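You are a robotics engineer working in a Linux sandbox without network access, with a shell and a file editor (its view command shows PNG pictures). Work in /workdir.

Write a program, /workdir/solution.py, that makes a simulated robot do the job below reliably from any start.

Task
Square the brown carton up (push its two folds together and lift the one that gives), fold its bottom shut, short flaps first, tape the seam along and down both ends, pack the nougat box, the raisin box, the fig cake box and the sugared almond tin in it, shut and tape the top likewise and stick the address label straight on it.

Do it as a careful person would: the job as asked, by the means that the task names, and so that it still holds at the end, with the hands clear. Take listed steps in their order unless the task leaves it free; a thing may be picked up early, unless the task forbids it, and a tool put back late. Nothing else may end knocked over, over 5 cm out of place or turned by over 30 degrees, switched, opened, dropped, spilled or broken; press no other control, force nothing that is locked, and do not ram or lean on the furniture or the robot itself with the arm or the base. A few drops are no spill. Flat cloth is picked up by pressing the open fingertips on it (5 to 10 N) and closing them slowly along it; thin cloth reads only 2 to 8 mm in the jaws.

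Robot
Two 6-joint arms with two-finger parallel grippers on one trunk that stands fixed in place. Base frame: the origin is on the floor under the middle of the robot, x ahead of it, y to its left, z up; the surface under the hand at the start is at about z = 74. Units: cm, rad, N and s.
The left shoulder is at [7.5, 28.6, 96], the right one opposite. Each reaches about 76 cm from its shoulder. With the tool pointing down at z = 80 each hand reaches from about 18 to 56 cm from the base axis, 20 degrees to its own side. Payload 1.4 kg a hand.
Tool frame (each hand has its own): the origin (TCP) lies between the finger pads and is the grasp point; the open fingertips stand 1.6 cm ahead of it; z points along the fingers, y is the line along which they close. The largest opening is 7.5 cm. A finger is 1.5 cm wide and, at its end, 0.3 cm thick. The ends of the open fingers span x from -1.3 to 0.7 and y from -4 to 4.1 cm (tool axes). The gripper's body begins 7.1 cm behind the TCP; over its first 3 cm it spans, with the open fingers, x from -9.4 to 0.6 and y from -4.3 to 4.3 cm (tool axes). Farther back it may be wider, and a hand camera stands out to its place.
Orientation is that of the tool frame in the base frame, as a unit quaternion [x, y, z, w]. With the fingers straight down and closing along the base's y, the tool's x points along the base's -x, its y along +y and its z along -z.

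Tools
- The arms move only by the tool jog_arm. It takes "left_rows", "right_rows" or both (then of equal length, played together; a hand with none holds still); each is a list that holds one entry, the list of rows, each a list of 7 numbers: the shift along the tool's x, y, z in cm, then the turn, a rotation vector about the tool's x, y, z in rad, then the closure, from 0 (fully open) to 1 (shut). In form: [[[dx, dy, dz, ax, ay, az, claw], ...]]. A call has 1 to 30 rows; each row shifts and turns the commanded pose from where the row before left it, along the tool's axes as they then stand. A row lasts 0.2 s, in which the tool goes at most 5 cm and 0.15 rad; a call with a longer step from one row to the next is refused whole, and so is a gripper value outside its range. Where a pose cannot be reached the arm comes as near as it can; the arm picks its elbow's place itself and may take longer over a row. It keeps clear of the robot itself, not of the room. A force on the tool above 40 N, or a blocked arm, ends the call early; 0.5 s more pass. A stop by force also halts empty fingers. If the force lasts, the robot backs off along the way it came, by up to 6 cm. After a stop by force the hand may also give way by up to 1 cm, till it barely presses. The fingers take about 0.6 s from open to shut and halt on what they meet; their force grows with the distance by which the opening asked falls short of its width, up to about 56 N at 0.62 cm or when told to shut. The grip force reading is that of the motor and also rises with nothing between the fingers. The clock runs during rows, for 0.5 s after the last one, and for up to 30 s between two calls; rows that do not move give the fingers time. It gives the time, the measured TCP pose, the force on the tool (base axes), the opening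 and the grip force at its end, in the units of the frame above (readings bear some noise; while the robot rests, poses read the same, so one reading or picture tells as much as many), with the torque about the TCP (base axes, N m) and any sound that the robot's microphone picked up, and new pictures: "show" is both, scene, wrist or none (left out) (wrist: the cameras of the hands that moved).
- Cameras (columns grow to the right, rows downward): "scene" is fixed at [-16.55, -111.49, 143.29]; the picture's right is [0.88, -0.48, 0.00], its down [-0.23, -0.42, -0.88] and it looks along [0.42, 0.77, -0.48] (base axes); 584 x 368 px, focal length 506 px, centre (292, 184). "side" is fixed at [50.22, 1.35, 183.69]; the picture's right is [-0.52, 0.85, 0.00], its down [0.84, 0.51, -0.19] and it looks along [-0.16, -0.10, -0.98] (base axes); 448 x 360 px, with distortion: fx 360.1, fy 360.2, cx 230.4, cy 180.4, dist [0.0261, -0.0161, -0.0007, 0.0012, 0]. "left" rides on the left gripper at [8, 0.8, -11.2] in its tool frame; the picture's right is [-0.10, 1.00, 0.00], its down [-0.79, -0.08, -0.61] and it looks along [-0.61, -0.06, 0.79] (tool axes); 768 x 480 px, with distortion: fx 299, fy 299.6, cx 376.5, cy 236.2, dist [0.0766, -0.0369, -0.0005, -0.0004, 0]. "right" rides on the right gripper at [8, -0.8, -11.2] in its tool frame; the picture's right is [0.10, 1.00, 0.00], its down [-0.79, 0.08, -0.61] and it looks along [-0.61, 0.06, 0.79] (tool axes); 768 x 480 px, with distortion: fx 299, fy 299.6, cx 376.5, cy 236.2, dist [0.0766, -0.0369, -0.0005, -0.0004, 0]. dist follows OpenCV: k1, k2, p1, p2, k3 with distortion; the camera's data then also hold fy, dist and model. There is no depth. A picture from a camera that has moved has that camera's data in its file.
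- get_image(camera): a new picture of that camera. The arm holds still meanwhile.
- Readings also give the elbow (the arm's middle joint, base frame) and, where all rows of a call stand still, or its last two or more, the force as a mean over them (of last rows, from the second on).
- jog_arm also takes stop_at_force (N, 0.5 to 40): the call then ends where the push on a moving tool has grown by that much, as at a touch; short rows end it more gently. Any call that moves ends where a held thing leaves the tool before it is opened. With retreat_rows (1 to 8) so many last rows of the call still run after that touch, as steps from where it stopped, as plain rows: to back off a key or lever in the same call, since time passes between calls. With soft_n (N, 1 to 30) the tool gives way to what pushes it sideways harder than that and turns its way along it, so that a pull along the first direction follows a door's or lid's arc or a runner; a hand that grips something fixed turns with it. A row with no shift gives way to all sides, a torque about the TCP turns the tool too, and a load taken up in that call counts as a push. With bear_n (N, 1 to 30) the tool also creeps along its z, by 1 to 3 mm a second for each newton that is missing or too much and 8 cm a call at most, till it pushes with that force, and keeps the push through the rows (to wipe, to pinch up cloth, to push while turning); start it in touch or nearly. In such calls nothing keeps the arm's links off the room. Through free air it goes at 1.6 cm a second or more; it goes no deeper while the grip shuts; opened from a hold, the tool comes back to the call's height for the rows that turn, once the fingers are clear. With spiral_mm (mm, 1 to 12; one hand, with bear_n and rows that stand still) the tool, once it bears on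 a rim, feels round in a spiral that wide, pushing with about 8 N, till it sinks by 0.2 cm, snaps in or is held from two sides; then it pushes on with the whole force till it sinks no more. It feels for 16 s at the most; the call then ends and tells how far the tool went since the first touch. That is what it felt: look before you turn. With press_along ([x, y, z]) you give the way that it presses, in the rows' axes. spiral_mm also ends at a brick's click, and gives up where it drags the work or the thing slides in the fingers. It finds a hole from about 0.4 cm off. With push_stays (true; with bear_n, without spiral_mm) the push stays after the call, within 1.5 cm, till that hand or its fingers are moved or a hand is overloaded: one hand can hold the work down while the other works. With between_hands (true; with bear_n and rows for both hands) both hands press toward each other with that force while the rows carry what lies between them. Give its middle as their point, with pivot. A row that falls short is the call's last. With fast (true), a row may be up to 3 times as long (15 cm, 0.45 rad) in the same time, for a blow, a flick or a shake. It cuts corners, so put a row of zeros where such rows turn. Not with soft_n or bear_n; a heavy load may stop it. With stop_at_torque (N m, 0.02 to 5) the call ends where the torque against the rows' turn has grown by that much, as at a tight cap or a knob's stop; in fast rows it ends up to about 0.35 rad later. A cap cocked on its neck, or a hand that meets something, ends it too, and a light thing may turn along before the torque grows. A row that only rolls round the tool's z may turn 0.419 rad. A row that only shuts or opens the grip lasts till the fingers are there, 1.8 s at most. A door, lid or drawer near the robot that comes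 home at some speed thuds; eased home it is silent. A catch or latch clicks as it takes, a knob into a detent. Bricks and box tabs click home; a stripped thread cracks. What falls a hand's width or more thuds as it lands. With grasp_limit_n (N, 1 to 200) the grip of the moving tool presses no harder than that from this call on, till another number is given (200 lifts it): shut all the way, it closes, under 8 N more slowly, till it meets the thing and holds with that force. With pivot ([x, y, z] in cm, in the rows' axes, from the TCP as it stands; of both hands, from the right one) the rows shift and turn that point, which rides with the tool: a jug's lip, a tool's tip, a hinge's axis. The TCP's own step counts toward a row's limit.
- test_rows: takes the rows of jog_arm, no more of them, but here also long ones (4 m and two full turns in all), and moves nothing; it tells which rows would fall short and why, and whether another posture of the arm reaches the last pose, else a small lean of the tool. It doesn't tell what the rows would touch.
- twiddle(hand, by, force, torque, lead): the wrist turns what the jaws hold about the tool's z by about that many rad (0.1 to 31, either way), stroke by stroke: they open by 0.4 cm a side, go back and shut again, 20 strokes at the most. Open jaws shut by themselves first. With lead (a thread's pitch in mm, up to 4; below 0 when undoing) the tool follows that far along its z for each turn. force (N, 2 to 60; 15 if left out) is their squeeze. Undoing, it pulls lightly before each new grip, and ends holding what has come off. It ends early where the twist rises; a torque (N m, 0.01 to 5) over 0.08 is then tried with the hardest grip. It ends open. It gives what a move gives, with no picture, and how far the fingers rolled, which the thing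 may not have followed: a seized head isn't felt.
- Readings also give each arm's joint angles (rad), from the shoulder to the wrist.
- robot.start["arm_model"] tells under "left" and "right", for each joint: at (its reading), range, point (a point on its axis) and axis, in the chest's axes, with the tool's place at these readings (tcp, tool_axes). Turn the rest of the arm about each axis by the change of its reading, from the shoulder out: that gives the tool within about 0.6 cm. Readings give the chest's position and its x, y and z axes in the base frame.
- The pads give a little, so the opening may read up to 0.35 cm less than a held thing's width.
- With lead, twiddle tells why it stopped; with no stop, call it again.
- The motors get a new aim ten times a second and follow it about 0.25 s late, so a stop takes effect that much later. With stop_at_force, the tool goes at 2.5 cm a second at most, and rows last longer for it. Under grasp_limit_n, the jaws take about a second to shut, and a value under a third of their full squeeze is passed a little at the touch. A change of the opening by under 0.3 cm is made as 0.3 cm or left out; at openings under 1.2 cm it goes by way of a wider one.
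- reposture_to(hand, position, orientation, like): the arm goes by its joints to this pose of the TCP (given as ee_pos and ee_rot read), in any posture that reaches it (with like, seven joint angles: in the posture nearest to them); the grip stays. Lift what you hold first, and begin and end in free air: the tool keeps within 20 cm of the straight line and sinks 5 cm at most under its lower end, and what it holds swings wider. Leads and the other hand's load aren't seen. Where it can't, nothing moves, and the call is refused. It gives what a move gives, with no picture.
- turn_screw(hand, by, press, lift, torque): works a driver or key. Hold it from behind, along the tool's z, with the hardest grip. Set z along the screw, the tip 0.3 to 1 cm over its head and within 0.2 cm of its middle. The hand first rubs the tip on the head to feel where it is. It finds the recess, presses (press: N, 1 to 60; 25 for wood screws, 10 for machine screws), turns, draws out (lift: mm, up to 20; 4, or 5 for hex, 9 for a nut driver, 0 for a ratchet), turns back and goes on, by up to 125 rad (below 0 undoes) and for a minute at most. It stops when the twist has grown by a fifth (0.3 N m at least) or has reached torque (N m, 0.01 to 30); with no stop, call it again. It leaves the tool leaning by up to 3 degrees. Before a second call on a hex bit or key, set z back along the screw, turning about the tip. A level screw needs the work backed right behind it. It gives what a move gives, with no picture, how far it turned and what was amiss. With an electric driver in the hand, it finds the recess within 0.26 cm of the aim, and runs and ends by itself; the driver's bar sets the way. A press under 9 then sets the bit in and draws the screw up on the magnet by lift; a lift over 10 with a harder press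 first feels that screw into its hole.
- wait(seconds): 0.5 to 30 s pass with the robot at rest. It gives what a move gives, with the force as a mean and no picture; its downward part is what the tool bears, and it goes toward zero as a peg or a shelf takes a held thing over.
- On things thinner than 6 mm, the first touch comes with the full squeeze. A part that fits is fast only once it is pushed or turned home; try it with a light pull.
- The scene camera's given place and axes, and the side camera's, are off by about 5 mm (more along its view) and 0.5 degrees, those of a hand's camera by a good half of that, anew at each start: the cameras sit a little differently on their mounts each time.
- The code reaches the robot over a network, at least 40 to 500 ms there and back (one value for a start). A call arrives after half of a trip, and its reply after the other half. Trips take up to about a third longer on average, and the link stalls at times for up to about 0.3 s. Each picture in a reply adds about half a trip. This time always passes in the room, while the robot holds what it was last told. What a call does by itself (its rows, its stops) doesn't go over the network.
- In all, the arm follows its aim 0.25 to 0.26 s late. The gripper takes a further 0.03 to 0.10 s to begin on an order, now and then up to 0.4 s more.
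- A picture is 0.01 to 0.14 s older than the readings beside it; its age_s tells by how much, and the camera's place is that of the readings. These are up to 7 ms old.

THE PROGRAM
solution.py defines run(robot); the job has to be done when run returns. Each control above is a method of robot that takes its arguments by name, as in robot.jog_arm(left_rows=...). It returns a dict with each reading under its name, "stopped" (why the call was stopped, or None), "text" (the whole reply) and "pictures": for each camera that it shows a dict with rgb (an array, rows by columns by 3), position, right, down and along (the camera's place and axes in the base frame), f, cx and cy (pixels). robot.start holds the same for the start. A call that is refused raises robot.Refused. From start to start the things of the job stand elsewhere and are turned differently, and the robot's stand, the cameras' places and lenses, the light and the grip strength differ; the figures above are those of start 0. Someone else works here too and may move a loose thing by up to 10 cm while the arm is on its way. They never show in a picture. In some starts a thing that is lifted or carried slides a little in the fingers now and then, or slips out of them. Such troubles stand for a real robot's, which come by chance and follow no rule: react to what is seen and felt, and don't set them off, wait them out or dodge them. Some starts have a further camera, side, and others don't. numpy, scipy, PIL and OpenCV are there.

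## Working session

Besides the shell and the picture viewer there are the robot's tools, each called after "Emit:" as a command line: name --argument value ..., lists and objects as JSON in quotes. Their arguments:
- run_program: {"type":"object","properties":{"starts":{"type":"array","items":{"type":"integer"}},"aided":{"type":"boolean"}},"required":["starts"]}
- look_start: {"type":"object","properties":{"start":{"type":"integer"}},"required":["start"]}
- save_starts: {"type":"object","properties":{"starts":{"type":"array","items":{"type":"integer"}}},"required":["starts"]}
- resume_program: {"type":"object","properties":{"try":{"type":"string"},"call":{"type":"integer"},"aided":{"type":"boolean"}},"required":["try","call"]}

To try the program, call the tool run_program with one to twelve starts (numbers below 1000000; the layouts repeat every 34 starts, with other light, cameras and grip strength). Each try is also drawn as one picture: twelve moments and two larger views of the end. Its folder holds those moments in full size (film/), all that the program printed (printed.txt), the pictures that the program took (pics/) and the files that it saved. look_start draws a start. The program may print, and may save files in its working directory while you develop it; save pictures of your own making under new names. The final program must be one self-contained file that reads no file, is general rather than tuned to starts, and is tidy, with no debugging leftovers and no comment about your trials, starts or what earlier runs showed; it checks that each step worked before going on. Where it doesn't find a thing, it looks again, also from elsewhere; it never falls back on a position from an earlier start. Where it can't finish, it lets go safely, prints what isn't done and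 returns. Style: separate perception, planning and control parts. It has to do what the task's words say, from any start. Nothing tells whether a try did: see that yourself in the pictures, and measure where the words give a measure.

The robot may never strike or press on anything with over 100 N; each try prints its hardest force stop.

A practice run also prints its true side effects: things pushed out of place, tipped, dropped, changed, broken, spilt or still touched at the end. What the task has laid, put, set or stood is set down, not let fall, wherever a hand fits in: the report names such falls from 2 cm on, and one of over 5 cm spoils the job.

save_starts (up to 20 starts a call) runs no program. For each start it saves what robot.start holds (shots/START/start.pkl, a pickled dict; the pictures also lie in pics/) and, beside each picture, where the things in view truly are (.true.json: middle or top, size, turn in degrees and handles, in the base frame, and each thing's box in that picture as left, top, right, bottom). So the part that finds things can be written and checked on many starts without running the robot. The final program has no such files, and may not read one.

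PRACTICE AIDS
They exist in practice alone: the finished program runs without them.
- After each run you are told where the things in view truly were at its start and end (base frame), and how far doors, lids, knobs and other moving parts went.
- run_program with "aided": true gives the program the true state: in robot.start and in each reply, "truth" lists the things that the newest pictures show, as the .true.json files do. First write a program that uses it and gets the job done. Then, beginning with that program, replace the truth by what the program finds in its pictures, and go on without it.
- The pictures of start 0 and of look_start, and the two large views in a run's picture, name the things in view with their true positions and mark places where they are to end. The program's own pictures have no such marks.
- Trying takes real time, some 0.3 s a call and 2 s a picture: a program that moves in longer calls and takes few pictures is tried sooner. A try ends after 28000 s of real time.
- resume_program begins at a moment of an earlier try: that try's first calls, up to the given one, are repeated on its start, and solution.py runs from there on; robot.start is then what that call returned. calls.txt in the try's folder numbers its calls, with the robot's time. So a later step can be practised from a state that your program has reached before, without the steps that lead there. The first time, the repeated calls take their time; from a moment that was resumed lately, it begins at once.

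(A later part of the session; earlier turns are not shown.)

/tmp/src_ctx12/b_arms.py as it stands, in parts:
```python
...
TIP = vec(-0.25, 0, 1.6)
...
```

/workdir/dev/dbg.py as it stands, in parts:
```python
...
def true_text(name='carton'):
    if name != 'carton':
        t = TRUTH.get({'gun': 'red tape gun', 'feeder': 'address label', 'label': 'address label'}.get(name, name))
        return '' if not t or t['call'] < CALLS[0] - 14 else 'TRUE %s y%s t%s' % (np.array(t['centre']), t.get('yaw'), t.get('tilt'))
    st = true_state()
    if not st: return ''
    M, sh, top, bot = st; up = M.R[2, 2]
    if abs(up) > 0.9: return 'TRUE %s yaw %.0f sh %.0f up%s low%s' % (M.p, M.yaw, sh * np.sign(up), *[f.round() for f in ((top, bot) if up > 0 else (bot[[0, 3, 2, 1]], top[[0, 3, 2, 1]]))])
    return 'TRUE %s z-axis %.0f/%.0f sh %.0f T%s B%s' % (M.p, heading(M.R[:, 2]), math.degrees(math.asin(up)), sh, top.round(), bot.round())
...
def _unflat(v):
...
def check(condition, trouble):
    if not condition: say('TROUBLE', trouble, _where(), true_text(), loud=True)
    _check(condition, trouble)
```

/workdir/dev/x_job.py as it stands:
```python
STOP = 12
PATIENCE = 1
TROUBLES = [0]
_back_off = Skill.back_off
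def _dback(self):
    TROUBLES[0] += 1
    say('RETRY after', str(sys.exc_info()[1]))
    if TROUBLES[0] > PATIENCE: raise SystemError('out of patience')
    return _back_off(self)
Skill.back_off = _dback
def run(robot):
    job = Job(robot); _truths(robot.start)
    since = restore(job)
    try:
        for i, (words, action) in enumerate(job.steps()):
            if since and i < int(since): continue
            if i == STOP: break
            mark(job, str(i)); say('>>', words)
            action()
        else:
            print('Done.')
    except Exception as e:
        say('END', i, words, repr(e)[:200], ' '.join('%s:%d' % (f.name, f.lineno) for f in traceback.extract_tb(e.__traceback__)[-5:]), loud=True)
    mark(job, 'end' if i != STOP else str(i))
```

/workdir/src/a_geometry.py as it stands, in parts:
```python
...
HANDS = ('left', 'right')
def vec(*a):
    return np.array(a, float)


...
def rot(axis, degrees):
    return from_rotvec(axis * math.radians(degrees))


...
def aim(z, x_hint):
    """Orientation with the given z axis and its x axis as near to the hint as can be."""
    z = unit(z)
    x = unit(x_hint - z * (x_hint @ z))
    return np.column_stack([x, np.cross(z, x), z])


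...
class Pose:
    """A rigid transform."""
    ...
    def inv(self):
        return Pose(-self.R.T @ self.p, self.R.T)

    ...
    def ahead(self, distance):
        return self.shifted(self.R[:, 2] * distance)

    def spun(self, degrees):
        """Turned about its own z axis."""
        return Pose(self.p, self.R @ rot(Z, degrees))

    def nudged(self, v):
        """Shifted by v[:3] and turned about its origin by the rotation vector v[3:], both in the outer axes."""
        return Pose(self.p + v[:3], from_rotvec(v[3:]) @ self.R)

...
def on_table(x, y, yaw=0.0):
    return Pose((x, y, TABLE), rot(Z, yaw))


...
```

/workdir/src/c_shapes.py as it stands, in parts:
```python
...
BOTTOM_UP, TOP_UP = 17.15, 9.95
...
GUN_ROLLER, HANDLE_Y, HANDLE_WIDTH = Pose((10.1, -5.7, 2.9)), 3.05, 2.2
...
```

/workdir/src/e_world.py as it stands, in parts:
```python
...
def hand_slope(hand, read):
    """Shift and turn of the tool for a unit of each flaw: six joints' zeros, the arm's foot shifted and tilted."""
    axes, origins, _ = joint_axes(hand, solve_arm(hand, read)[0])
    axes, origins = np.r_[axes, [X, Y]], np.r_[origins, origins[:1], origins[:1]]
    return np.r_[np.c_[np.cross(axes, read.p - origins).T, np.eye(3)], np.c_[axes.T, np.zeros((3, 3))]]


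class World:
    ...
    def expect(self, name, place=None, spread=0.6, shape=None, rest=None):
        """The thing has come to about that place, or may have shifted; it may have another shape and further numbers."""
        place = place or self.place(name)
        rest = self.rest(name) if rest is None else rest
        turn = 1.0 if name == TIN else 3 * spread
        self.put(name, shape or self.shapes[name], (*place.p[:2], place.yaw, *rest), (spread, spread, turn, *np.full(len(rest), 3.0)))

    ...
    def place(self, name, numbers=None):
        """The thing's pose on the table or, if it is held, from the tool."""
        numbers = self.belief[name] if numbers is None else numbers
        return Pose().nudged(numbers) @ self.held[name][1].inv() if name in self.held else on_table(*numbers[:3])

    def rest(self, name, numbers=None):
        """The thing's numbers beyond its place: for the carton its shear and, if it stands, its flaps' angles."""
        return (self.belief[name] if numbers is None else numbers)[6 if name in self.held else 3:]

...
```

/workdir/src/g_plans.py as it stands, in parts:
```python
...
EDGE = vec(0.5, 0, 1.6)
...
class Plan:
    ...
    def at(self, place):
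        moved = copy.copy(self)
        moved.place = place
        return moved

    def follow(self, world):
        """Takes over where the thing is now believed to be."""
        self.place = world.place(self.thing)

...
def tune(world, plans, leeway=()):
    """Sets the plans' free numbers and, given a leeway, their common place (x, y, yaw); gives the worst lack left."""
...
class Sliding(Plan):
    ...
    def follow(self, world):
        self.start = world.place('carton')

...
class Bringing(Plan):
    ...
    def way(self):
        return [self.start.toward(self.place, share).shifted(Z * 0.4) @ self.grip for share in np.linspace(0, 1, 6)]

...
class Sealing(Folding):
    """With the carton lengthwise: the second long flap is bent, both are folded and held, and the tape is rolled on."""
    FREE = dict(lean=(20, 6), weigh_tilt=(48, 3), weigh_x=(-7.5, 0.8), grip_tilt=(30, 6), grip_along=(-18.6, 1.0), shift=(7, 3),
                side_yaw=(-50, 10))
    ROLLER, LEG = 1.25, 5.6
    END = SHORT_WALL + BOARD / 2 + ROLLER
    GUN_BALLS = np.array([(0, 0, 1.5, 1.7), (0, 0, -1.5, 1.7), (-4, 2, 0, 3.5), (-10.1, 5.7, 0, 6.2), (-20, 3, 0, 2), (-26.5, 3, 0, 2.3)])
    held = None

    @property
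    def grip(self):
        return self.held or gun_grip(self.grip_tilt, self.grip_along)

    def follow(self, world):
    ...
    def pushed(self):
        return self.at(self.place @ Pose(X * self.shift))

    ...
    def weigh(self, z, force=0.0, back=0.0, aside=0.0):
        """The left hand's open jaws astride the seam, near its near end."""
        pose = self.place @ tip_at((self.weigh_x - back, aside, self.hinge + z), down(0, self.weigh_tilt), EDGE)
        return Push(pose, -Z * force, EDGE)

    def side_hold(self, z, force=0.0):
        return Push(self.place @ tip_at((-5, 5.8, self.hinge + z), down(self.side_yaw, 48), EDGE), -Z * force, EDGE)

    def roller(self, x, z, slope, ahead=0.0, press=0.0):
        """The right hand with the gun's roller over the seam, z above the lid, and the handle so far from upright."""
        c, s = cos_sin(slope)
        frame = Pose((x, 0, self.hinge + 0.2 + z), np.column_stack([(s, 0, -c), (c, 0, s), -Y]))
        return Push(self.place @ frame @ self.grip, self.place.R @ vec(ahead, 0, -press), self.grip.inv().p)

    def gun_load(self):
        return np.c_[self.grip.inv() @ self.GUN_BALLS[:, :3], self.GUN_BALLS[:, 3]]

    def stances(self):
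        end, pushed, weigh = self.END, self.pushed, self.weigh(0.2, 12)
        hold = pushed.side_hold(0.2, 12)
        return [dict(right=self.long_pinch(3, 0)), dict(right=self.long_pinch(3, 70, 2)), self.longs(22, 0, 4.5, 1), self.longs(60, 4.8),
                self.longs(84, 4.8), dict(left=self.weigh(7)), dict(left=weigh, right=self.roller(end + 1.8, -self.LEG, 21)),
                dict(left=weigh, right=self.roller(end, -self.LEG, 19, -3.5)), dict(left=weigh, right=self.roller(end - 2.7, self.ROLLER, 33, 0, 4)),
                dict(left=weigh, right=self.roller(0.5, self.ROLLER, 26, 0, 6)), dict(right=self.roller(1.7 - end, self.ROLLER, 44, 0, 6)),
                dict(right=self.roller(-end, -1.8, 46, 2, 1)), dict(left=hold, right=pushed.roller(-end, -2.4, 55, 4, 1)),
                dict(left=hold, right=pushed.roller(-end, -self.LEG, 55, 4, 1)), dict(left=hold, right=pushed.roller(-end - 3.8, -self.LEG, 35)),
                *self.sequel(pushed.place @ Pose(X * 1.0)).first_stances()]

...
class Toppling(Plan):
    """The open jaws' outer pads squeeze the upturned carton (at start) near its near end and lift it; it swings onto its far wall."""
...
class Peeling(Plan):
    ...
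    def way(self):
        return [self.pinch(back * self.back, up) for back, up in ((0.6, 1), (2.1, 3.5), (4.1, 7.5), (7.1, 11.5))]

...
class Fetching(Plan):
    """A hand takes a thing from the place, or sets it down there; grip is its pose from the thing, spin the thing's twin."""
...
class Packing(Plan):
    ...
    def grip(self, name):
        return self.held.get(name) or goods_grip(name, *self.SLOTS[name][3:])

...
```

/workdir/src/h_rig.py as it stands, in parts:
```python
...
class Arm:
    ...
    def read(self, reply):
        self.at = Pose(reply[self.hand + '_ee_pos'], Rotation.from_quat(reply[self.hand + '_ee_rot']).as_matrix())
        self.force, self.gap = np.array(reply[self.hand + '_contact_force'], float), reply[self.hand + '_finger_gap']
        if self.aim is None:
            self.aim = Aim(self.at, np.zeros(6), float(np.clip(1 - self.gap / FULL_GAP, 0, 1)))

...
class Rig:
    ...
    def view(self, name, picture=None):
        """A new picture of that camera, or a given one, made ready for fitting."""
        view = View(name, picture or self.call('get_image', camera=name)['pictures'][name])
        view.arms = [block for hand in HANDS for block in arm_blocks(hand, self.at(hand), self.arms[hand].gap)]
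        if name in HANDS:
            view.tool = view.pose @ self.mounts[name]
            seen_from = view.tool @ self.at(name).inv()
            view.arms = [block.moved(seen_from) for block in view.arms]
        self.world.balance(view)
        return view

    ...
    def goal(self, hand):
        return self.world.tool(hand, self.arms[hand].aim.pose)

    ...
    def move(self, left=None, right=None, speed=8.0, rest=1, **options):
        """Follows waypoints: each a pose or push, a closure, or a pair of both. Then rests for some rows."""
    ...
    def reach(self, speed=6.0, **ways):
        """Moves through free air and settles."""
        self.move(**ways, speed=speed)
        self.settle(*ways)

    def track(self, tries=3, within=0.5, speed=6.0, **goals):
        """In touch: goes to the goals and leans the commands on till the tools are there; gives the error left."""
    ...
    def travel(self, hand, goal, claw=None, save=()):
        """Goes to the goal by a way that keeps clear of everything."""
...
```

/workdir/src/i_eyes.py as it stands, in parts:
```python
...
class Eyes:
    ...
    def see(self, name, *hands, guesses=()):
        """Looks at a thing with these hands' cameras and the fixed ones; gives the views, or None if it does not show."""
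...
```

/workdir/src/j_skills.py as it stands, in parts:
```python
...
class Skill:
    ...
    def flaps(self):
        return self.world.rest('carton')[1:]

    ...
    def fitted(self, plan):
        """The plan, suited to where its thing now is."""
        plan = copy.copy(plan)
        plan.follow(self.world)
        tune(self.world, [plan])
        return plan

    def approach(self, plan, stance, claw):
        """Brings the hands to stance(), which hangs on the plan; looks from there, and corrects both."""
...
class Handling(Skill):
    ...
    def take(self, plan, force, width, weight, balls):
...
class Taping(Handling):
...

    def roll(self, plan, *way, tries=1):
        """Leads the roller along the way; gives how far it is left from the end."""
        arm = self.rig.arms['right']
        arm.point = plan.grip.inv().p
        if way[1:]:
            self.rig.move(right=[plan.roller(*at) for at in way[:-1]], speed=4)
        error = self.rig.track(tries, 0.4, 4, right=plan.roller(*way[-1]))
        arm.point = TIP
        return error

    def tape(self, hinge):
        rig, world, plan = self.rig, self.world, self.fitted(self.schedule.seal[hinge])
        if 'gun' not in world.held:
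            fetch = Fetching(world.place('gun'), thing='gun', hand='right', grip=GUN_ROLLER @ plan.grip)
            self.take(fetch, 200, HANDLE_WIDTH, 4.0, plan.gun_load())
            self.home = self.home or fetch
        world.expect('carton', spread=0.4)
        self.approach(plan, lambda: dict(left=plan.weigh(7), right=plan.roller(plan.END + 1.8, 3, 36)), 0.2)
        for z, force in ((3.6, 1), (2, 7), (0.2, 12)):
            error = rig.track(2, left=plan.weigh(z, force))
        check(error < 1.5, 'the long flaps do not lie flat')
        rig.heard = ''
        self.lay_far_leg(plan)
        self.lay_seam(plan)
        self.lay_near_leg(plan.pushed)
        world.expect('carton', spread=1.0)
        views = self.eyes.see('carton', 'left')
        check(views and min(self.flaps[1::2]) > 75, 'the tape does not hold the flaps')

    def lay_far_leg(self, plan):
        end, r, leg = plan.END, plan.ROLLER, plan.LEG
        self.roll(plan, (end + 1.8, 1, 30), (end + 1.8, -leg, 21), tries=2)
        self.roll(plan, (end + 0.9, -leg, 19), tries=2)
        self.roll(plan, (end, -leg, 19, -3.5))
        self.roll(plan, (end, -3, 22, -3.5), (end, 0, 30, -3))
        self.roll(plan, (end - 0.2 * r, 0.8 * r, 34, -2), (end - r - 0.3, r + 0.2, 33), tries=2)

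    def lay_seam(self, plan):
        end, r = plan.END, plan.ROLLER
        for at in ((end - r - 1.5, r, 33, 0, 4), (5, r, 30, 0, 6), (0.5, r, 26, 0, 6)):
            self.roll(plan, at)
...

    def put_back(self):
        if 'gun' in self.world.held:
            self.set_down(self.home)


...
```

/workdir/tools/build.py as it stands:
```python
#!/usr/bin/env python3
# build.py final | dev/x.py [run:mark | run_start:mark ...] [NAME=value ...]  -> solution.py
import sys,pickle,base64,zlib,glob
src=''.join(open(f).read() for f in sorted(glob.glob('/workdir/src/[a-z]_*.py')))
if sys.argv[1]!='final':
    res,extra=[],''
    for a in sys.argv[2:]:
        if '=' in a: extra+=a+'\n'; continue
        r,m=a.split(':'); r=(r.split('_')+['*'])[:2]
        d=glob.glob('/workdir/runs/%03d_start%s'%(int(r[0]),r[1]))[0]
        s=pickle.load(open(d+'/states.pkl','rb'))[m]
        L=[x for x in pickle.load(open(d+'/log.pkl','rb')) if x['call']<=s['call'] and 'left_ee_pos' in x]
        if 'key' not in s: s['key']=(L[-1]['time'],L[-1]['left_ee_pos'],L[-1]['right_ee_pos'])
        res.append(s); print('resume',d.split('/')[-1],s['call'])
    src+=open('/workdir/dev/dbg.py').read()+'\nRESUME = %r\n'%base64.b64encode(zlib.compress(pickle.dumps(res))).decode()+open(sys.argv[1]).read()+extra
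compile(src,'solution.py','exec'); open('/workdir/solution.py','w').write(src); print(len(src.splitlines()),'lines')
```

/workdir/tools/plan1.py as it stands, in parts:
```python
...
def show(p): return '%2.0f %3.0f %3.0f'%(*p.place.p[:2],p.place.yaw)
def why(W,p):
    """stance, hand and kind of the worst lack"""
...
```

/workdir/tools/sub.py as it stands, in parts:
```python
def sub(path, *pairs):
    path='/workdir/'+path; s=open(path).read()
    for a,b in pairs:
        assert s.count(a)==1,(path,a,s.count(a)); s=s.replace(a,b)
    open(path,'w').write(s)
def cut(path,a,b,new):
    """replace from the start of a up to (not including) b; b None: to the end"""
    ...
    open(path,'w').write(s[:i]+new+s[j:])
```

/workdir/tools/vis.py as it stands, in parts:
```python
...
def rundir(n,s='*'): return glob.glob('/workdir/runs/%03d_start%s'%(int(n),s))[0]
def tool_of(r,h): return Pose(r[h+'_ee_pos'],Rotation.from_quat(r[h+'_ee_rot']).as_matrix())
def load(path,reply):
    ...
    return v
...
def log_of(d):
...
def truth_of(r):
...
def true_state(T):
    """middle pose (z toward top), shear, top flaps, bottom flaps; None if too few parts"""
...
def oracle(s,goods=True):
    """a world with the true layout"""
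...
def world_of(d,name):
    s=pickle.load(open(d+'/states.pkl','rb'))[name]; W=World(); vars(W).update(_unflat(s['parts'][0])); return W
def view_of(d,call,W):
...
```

View /workdir/view/a.png

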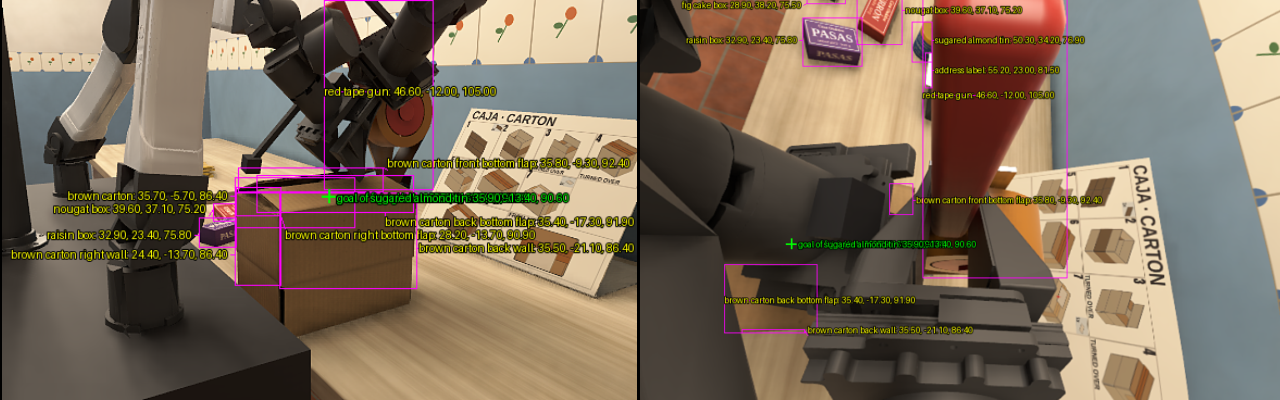

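View /workdir/view/b.png

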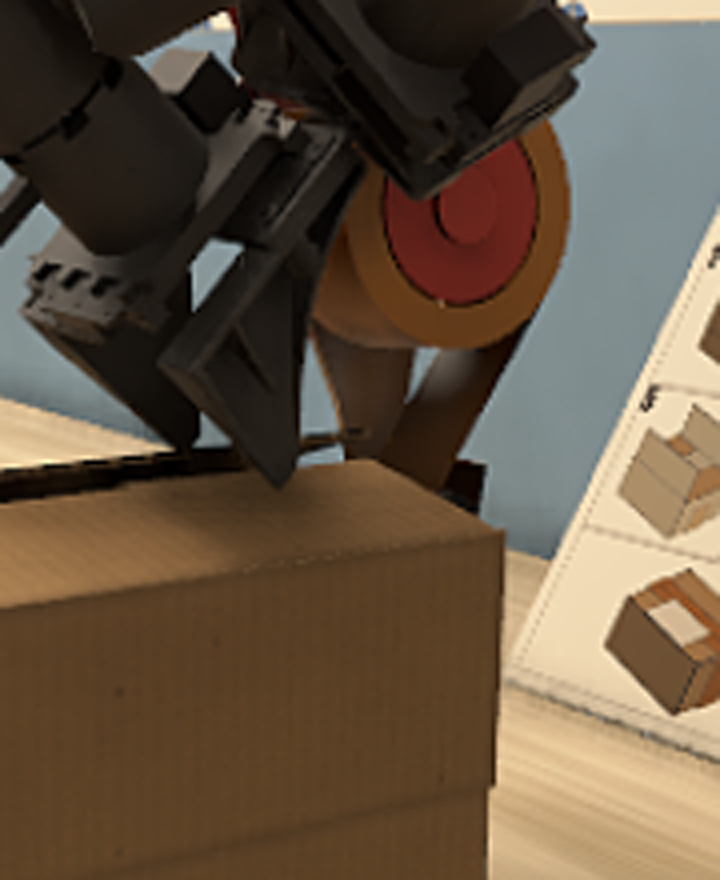

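```bash
cd /workdir && cat tools/sub.py | head -20; cat > /tmp/e.py <<'E'
exec(open('/workdir/tools/sub.py').read())
cut('src/j_skills.py','    def roll(self, plan, *way, tries=1):','    def put_back(self):','''    def roll(self, plan, *way, tries=1):
        """Leads the roller along the way; gives what it lacks of the end, in the carton's axes."""
        arm = self.rig.arms['right']
        arm.point = plan.grip.inv().p
        if way[1:]:
            self.rig.move(right=[plan.roller(*at) for at in way[:-1]], speed=4)
        self.rig.track(tries, 0.4, 4, right=plan.roller(*way[-1]))
        error, arm.point = arm.error, TIP
        return error @ plan.place.R

    def roll_on_wall(self, plan, *way):
        """The same against an end wall, which may give way: the plan moves along with it."""
        lack = self.roll(plan, *way)[0]
        self.rig.arms['right'].aim.trim -= 0.8 * lack * plan.place.R[:, 0]
        plan.place = plan.place @ Pose(X * -lack)

    def tape(self, hinge):
        rig, world, plan = self.rig, self.world, self.fitted(self.schedule.seal[hinge])
        if 'gun' not in world.held:
            fetch = Fetching(world.place('gun'), thing='gun', hand='right', grip=GUN_ROLLER @ plan.grip)
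            self.take(fetch, 200, HANDLE_WIDTH, 4.0, plan.gun_load())
            self.home = self.home or fetch
        world.expect('carton', spread=0.4)
        self.approach(plan, lambda: dict(left=plan.weigh(7), right=plan.roller(plan.END + 1.8, 3, 36)), 0.2)
        for z, force in ((3.6, 1), (2, 7), (0.2, 12)):
            error = rig.track(2, left=plan.weigh(z, force))
        check(error < 1.5, 'the long flaps do not lie flat')
        rig.heard, felt = '', copy.copy(plan)
        self.lay_far_leg(felt)
        self.lay_far_half(plan, felt)
        self.lay_near_half(felt)
        self.lay_near_leg(felt.at(plan.pushed.place))
        world.expect('carton', spread=1.0)
        views = self.eyes.see('carton', 'left')
        check(views and min(self.flaps[1::2]) > 75, 'the tape does not hold the flaps')

    def lay_far_leg(self, plan):
        end, r, leg = plan.END, plan.ROLLER, plan.LEG
        self.roll(plan, (end + 1.8, 1, 30), (end + 1.8, -leg, 21), tries=2)
        self.roll(plan, (end + 0.9, -leg, 19), tries=2)
        for z, slope in ((-leg, 19), (-3.3, 22), (-0.6, 28)):
            self.roll_on_wall(plan, (end, z, slope, -3))
        self.roll(plan, (end - 0.2 * r, 0.8 * r, 32, -1), (end - r - 0.8, r + 0.3, 33), tries=2)

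    def lay_seam(self, plan, *stops):
        for x, slope, press in stops:
            lack = self.roll(plan, (x, plan.ROLLER, slope, 0, press))
            check(abs(lack[1]) < 2.2 and lack[2] < 1.8, 'the roller has left the seam')

    def lay_far_half(self, held, plan):
        """Rolls up to the left hand, which then lets go and looks where the carton is."""
        rig, world, edge = self.rig, self.world, plan.END - plan.ROLLER
        self.world.expect('carton', plan.place, 1.0, rest=(0, 90, 88, 90, 88))
        stop = (plan.place.inv() @ held.place).p[0] + held.HALFWAY
        self.lay_seam(plan, (edge - 2.2, 32, 3), ((edge + stop) / 2 - 1, 28, 6), (stop, 24, 6))
        check('rip' in rig.heard, 'the tape does not run')
        rig.move(left=held.release())
        if self.eyes.see('carton', *HANDS):
            plan.follow(world)

    def lay_near_half(self, plan):
        end, r = plan.END, plan.ROLLER
        self.lay_seam(plan, (-2.5, 33, 6), (-7, 41, 6), (r + 0.5 - end, 44, 5))
        check('snap' not in self.rig.heard, 'the tape has parted')
        self.roll(plan, (0.3 * r - end, 0.7 * r, 45, 0, 2), (-end - 0.3, 0, 46, 0, 1), (-end - 0.2, -1.7, 46, 0, 1), tries=3)
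        self.roll(plan, (-end, -1.8, 46, 2, 1), (2.5 - end, -2.4, 51, 3, 1))

    def lay_near_leg(self, plan):
        """Pushes the carton on, to where the gun has room at its near wall, rolls down that and cuts the tape."""
        rig, world, end, leg = self.rig, self.world, plan.END, plan.LEG - 0.2
        self.roll_on_wall(plan, (-end, -2.4, 55, 1, 1))
        world.expect('carton', plan.place, 1.2, rest=(0, 90, 88, 90, 88))
        rig.travel('left', plan.side_hold(4), 1)
        if self.eyes.see('carton', 'left'):
            plan.follow(world)
        rig.reach(left=plan.side_hold(2.5))
        rig.move(left=plan.side_hold(0.2, 12), speed=4)
        for z in (-2.4, -3.9, -leg):
            self.roll_on_wall(plan, (-end, z, 55, 3.5, 1))
        for slope in (43, 36, 30):
            if 'snap' not in rig.heard:
                self.roll(plan, (-end, -leg, slope, 3))
        self.roll(plan, (-end - 3.8, -leg, 35), (-end - 3.8, 2, 35))
        world.expect('carton', plan.place)
        rig.move(left=[plan.side_hold(1), plan.side_hold(3).ahead(-10)])

''')
sub('src/g_plans.py',
("    ROLLER, LEG = 1.25, 5.6\n","    ROLLER, LEG, HALFWAY = 1.25, 5.6, 2.0\n"),
("    def side_hold(self, z, force=0.0):","""    def release(self):
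        return [self.weigh(1), self.weigh(2.5, 0, 2.5), self.weigh(4, 0, 3, 13)]

    def side_hold(self, z, force=0.0):"""),
("        hold = pushed.side_hold(0.2, 12)\n","        hold, slid, halfway = pushed.side_hold(0.2, 12), self.at(self.place @ Pose(X * -1.2)), self.roller(self.HALFWAY, self.ROLLER, 24, 0, 6)\n"),
("""                dict(left=weigh, right=self.roller(0.5, self.ROLLER, 26, 0, 6)), dict(right=self.roller(1.7 - end, self.ROLLER, 44, 0, 6)),
                dict(right=self.roller(-end, -1.8, 46, 2, 1)), dict""","""                *(dict(left=pose, right=halfway) for pose in (weigh, *self.release()[:2])),
                dict(left=self.release()[2], right=slid.roller(1.7 - end, self.ROLLER, 44, 0, 5)),
                dict(right=slid.roller(-end, -1.8, 46, 2, 1)), dict"""))
E
python3 /tmp/e.py; cat tools/plan1.py | head -30; cat > /tmp/a.py <<'E'
exec(open('/workdir/tools/plan1.py').read().split('#MAIN')[0]) if '#MAIN' in open('/workdir/tools/plan1.py').read() else None
E
```

```text
def sub(path, *pairs):
    path='/workdir/'+path; s=open(path).read()
    for a,b in pairs:
        assert s.count(a)==1,(path,a,s.count(a)); s=s.replace(a,b)
    open(path,'w').write(s)
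def cut(path,a,b,new):
    """replace from the start of a up to (not including) b; b None: to the end"""
    path='/workdir/'+path; s=open(path).read(); assert s.count(a)==1,(a,s.count(a)); i=s.index(a); j=len(s) if b is None else s.index(b,i+1)
    open(path,'w').write(s[:i]+new+s[j:])
exec(open('/workdir/tools/vis.py').read())
def show(p): return '%2.0f %3.0f %3.0f'%(*p.place.p[:2],p.place.yaw)
def why(W,p):
    """stance, hand and kind of the worst lack"""
    out=[]
    for i,st in enumerate(p.stances()):
        q=copy.copy(p); q.stances=lambda: [st]; q.footprints=lambda: []
        w=Plan.wants(q,W); names=[h[0]+k for h in HANDS if h in st for k in ('J','T','P','O','F')]+['apart']
        if w.max()>1.5: out.append('%d%s%.0f'%(i,names[w.argmax()],w.max()))
    q=copy.copy(p); q.stances=lambda: []
    w=Plan.wants(q,W)
    if w.size and w.max()>1.5: out.append(('edge' if w.argmax()%2 else 'thing')+':%.0f'%w.max())
    return ','.join(out)
if __name__=='__main__':
  for s in eval(sys.argv[1]):
    W=oracle(s); t0=time.time(); line='%2d'%s
    if 'g' in sys.argv[2]: W.belief.set('gun',(60,-150,0),(1,1,1))
    def go(tag,plans,lee):
        global line
        w=tune(W,plans,vec(*lee)); 
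        if tag in sys.argv[2]:
            line+=' |%s %s w%.1f %s'%(tag,show(plans[0]),w,';'.join(why(W,p) for p in plans))
            if 'v' in sys.argv[2]: line+=' '+' '.join('%s=%.0f'%(k,getattr(p,k)) for p in plans for k in p.FREE)
        return plans[0]
    sq=go('S',[Squaring(on_table(49.5,-9,0))],(8,10,12))
    if 'A' in sys.argv[2]: go('A',[Upending(on_table(41.5,-3.5,64),start=sq.fold@Pose((5.6,11,0))),Tucking(hinge=BOTTOM_UP)],(5,5,8))
    if 'B' in sys.argv[2] or 'T' in sys.argv[2]: b=go('B',[Sealing(on_table(46,-11,0),hinge=BOTTOM_UP,sequel=lambda p:Toppling(start=p))],(5,6,10))
    if 'T' in sys.argv[2]: t=go('T',[Toppling(on_table(47.3,-4,0),start=b.pushed.place@Pose(X))],(5,6,10)); go('R',[Righting(on_table(44,-4,10),start=t.place)],(5,6,10))
    if 'P' in sys.argv[2]: go('P',[Packing(on_table(40,-2.5,55))],(6,8,12))
    if 'a' in sys.argv[2]: go('a',[Tucking(on_table(41.5,-3.5,64),hinge=TOP_UP)],(5,5,8))
```

```bash
cd /workdir && cat > /tmp/e.py <<'E'
exec(open('/workdir/tools/sub.py').read())
sub('src/j_skills.py',
("        self.lay_near_leg(felt.at(plan.pushed.place))\n","        self.lay_near_leg(felt, plan.pushed.place)\n"),
("    def lay_near_leg(self, plan):\n","    def lay_near_leg(self, plan, goal):\n"),
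("        self.roll_on_wall(plan, (-end, -2.4, 55, 1, 1))\n","        plan.place = plan.place @ Pose(X * (plan.place.inv() @ goal.p)[0])\n        self.roll(plan, (-end, -2.4, 55, 1.5, 1), tries=2)\n"))
E
python3 /tmp/e.py; cat > tools/tape.py <<'E'
# tape.py run a b: roller against the true carton
exec(open('/workdir/tools/vis.py').read())
d=rundir(*sys.argv[1].split('_')); L=log_of(d); S=pickle.load(open(d+'/states.pkl','rb')); np.set_printoptions(precision=1)
F=sorted(glob.glob(d+'/fit*.pkl')); Ws=[(int(f[-7:-4]),_unflat(pickle.load(open(f,'rb')))[0]) for f in F]; Ws=[(c,w) for c,w in Ws if 'gun' in w.held]
for r in L:
    if int(sys.argv[2])<=r['call']<=int(sys.argv[3]) and r['name']!='get_image' and Ws:
        W=min(Ws,key=lambda cw:abs(cw[0]-r['call']))[1]
        T=truth_of(r); st=true_state(T); tl=lambda h:(lambda t:t.nudged(hand_slope(h,t)@r['flaws'][h]))(tool_of(r,h))
        G=tl('right')@W.place('gun')@GUN_ROLLER; o='%d %s'%(r['call'],[w for w in r['where'].split() if not w.startswith('roll')][0].split(':')[0][-9:])
        if st:
            M=st[0]; up=M.R[2,2]>0; K=Pose(M.p,M.R if up else M.R@rot(X,180)); K=K if K.R[0,0]>0 else K.spun(180)
            o+=' c%s y%.0f tip%.1f roller%s'%(M.p[:2],K.yaw,math.degrees(math.asin(K.R[2,0])),K.inv()@G.p-Z*5.35)+' fl%s'%(st[2] if up else st[3])[1::2].round()
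        else: o+=' abs%s'%G.p
        if 'red tape gun' in T: o+=' gun%s'%(T['red tape gun']['centre']-G@vec(-13.6,4.8,0))
        print((o+' s%.0f F%s l%.1f %s'%(math.degrees(math.asin(G.R[0,0])),np.round(r['right_contact_force']).astype(int),(tl('left')@EDGE)[2]-74,r.get('heard') or '')).replace('[ ','[').replace('  ',' ').replace('. ',' '))
E
python3 tools/tape.py 103 322 336
cat > /tmp/a.py <<'E'
__name__='x'
exec(open('/workdir/tools/plan1.py').read())
for s in (8,0,3,5,12):
    W=oracle(s); o='%d'%s
    for p in (Sealing(on_table(46,-11,0),hinge=BOTTOM_UP,sequel=Toppling.starting),Sealing(on_table(47,-12,0),hinge=TOP_UP,sequel=Labelling)):
        w=tune(W,[p],vec(5,6,10)); o+=' | %s w%.1f %s '%(show(p),w,why(W,p))+' '.join('%s=%.0f'%(k[:6],getattr(p,k)) for k in p.FREE)
    print(o)
E
python3 /tmp/a.py
```

```text
322 tape c[47.6 -12 ] y3 tip-0.1 roller[14.5 -0.4 2.7] fl[90 86.] gun[0.2 0.2 -0.1] s37 F[-2 0 -4] l17.2 
323 y_far_leg c[47.6 -12 ] y3 tip-0.1 roller[14.2 -0.3 0.6] fl[90 86.] gun[0.2 0.2 0 ] s31 F[-3 0 -6] l17.2 
324 y_far_leg c[47.6 -12 ] y3 tip-0.1 roller[13.8 -0.3 -6.6] fl[90 86.] gun[0.1 0.3 -0.1] s22 F[-2 0 -5] l17.2 
325 y_far_leg c[47.6 -12 ] y3 tip-0.1 roller[14.3 -0.3 -6.2] fl[90 86.] gun[0.1 0.5 -0.1] s22 F[0 0 -4] l17.2 
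326 y_far_leg c[47.6 -12 ] y3 tip-0.1 roller[13.4 -0.3 -6.2] fl[90 86.] gun[0.2 0.3 -0.1] s20 F[-1 0 -4] l17.2 
327 y_far_leg c[46 -11.9] y5 tip-0.1 roller[12.6 -0.4 -6.3] fl[89 85.] gun[0.2 0.1 -0 ] s17 F[-1 1 -5] l17.3 
328 y_far_leg c[46 -11.8] y5 tip-0.1 roller[12.7 -0.5 -4.6] fl[89 85.] gun[0.2 0.3 -0.1] s18 F[7 0 -2] l17.3 
329 y_far_leg c[46 -11.8] y5 tip-0.1 roller[12.5 -0.5 -1.9] fl[89 86.] gun[0.2 0.3 -0.1] s27 F[-1 0 -5] l17.3 
330 y_far_leg c[46 -11.8] y5 tip-0.1 roller[13.1 -0.7 0.1] fl[89 86.] gun[0.1 0.5 -0.1] s31 F[2 0 -3] l17.3 
331 y_far_leg c[46 -11.8] y5 tip-0.1 roller[13 -0.8 0.9] fl[89 86.] gun[0.1 0.5 -0.1] s32 F[3 0 -3] l17.2 
332 y_far_leg c[46 -11.8] y5 tip-0.1 roller[12.7 -1  1.2] fl[89 86.] gun[0.1 0.5 -0.1] s33 F[2 -1 -3] l17.2 
333 lay_seam c[46 -11.9] y5 tip-0.1 roller[12.5 -1.9 -0 ] fl[89 86.] gun[0.1 0.5 0 ] s35 F[5 0 -3] l17.2 
334 lay_seam c[40.8 -12.9] y2 tip0.0 roller[12.2 -1.4 -1.4] fl[90 85.] gun[0.3 0.1 0.1] s31 F[6 -1 -2] l17.2 
335 lay_seam c[36.1 -13.3] y1 tip0.0 roller[12.3 -0.2 -0.9] fl[90 85.] gun[0.2 0.2 0.1] s26 F[6 0 -5] l17.2 
336 lay_seam c[35.6 -13.4] y1 tip-0.0 roller[12.3 -0.1 -1.1] fl[80 72.] gun[0.2 0.1 0.1] s26 F[4 -1 -3] l18.4 
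8 | 46 -11   0 w0.0  lean=20 weigh_=48 weigh_=-8 grip_t=30 grip_a=-19 shift=7 side_y=-50 | 50 -12   1 w0.1  lean=20 weigh_=48 weigh_=-7 grip_t=30 grip_a=-19 shift=7 side_y=-50
0 | 45 -11   1 w0.0  lean=20 weigh_=48 weigh_=-8 grip_t=30 grip_a=-19 shift=7 side_y=-50 | 49  -6   4 w0.8  lean=20 weigh_=48 weigh_=-8 grip_t=24 grip_a=-18 shift=3 side_y=-50
3 | 44 -14   1 w0.4  lean=20 weigh_=48 weigh_=-8 grip_t=30 grip_a=-19 shift=7 side_y=-50 | 49  -6   4 w1.2  lean=20 weigh_=48 weigh_=-8 grip_t=22 grip_a=-18 shift=2 side_y=-50
5 | 46 -11   0 w0.0  lean=20 weigh_=48 weigh_=-8 grip_t=30 grip_a=-19 shift=7 side_y=-50 | 50 -11   1 w0.2  lean=20 weigh_=48 weigh_=-8 grip_t=30 grip_a=-19 shift=6 side_y=-50
12 | 46 -11   0 w0.0  lean=20 weigh_=48 weigh_=-8 grip_t=30 grip_a=-19 shift=7 side_y=-50 | 50 -12   1 w0.2  lean=20 weigh_=48 weigh_=-8 grip_t=30 grip_a=-19 shift=6 side_y=-50
```

```bash
cd /workdir && sed -i 's/Z\*5.35/Z*5.0/' tools/tape.py && cat > /tmp/e.py <<'E'
exec(open('/workdir/tools/sub.py').read())
sub('src/j_skills.py',
("""            self.roll_on_wall(plan, (end, z, slope, -3))
""","""            self.roll_on_wall(plan, (end, z, slope, -3))
        self.watch(plan, *HANDS)
"""),
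("""    def tape(self, hinge):
""",'''    def watch(self, plan, *hands):
        """Looks where the shut carton has got to."""
        self.world.expect('carton', plan.place, 0.8, rest=(self.world.rest('carton')[0], 90, 88, 90, 88))
        if self.eyes.see('carton', *hands):
            plan.follow(self.world)

    def tape(self, hinge):
'''),
("""        rig, world, edge = self.rig, self.world, plan.END - plan.ROLLER
        self.world.expect('carton', plan.place, 1.0, rest=(0, 90, 88, 90, 88))
        stop = (plan.place.inv() @ held.place).p[0] + held.HALFWAY
""","""        edge, stop = plan.END - plan.ROLLER, (plan.place.inv() @ held.place).p[0] + held.HALFWAY
"""),
("""        check('rip' in rig.heard, 'the tape does not run')
        rig.move(left=held.release())
        if self.eyes.see('carton', *HANDS):
            plan.follow(world)
""","""        check('rip' in self.rig.heard, 'the tape does not run')
        self.rig.move(left=held.release())
        self.watch(plan, *HANDS)
"""),
("""        world.expect('carton', plan.place, 1.2, rest=(0, 90, 88, 90, 88))
        rig.travel('left', plan.side_hold(4), 1)
        if self.eyes.see('carton', 'left'):
            plan.follow(world)
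""","""        world.expect('carton', plan.place)
        rig.travel('left', plan.side_hold(4), 1)
        self.watch(plan, 'left')
"""))
E
python3 /tmp/e.py; sed -i 's/^STOP = .*/STOP = None/' dev/x_job.py; python3 tools/build.py dev/x_job.py 103:10 STOP=None PATIENCE=0
```

```text
resume 103_start42 293
2708 lines
```

Emit:
resume_program --try "runs/103_start42" --call 293 --aided true

```text
start 42: the program ran to its end; ended at 984 s after 225 calls; force stops 0; side effects: none; picture: runs/104_start42/film.png
truly, at the start (base frame, cm): brown carton middle [44.7, -4.5, 74.2], turned -90.0 degrees; nougat box middle [39.6, 37.1, 75.2], turned -98.0 degrees; brown carton inside top [40.5, -4.5, 81.8], turned -90.0 degrees; raisin box middle [32.9, 23.4, 75.8], turned 22.0 degrees; fig cake box middle [29.1, 12.1, 75.5], turned 95.0 degrees; sugared almond tin middle [50.3, 34.2, 76.9], turned -42.0 degrees; address label middle [55.2, 23.0, 81.5], turned -90.0 degrees; brown carton front bottom flap middle [36.1, -4.5, 74.2], turned to 0.0 degrees (shut 90.0, open 0.0); brown carton left bottom flap middle [36.5, -1.0, 74.8], turned to 0.0 degrees (shut 90.0, open 0.0); brown carton back bottom flap middle [36.1, -19.5, 75.1], turned to 0.0 degrees (shut 90.0, open 0.0); brown carton left wall middle [44.7, -1.0, 74.8], turned to 2.0 degrees (shut 90.0, open 0.0); brown carton right bottom flap middle [36.5, -23.0, 74.4], turned to -0.0 degrees (shut 90.0, open 0.0); brown carton back wall middle [44.7, -19.5, 75.1], turned to 178.0 degrees (shut 90.0, open 0.0); brown carton right wall middle [44.7, -23.0, 74.4], turned to 2.0 degrees (shut 90.0, open 0.0); label feeder middle [57.8, 23.0, 77.7], turned -90.0 degrees; brown carton left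 top flap middle [52.9, -1.0, 74.8], turned to 0.0 degrees (shut 90.0, open 0.0)
truly, at the end (base frame, cm): brown carton middle [33.5, 2.0, 79.0], turned 55.0 degrees; nougat box middle [41.3, -8.3, 75.9], turned -128.0 degrees; brown carton inside top [39.8, -2.5, 74.8], turned 55.0 degrees; raisin box middle [40.1, 24.6, 75.8], turned -15.0 degrees; fig cake box middle [35.7, -5.4, 76.2], turned -124.0 degrees; sugared almond tin middle [50.3, 34.2, 76.9], turned -42.0 degrees; address label middle [55.2, 23.0, 81.5], turned -90.0 degrees; brown carton right top flap middle [46.4, 6.9, 87.2], turned to -0.9 degrees (shut 90.0, open 0.0); label feeder middle [57.8, 23.0, 77.7], turned -90.0 degrees; brown carton right wall middle [46.3, 6.8, 79.0], turned to 88.8 degrees (shut 90.0, open 0.0); brown carton front top flap middle [33.5, 2.0, 87.6], turned to -0.9 degrees (shut 90.0, open 0.0); brown carton right bottom flap middle [44.2, 3.7, 74.5], turned to 89.7 degrees (shut 90.0, open 0.0); brown carton back top flap middle [46.3, -6.6, 87.6], turned to 0.0 degrees (shut 90.0, open 0.0); brown carton left top flap middle [33.5, -11.4, 87.2], turned to 1.1 degrees (shut 90.0, open 0.0); brown carton front bottom flap middle [36.7, -0.2, 74.2], turned to 90.0 degrees (shut 90.0, open 0.0); brown carton back wall middle [46.3, -6.6, 79.0], turned to 91.2 degrees (shut 90.0, open 0.0)
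truly, parts that move: brown carton front bottom flap turns from 90 (shut) to 0 (open) degrees: 0 at the start, -4.8 to 90.3 on the way, 90 at the end; brown carton left bottom flap turns from 90 (shut) to 0 (open) degrees: 0 at the start, 0 to 130.3 on the way, 89.7 at the end; brown carton back bottom flap turns from 90 (shut) to 0 (open) degrees: 0 at the start, -6.3 to 90.3 on the way, 90 at the end; brown carton left wall turns from 90 (shut) to 0 (open) degrees: 2 at the start, 2 to 91.2 on the way, 88.8 at the end; brown carton right bottom flap turns from 90 (shut) to 0 (open) degrees: -0 at the start, -1.4 to 120.7 on the way, 89.7 at the end; brown carton back wall turns from 90 (shut) to 0 (open) degrees: 178 at the start, 88.8 to 178 on the way, 91.2 at the end; brown carton right wall turns from 90 (shut) to 0 (open) degrees: 2 at the start, 2 to 91.2 on the way, 88.8 at the end; brown carton left top flap turns from 90 (shut) to 0 (open) degrees: 0 at the start, 0 to 1.2 on the way, 1.1 at the end
#518 !! stopped in row 9 (left hand): the held thing left the tool; the commanded pose is now the measured one approach:2048 pack:2353 insist:2000
#518 TROUBLE stopped in row 9 (left hand): the held thing left the tool; the commanded pose is now the measured one approach:2048 pack:2353 insist:2000 TRUE [39.9 -2.3 79 ] yaw -125 sh 1 up[1 0 -1 -1] low[nan 90 90 90]
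#518 END 16 pack the raisin box SystemError('out of patience') run:2701 insist:2004 _dback:2690
```

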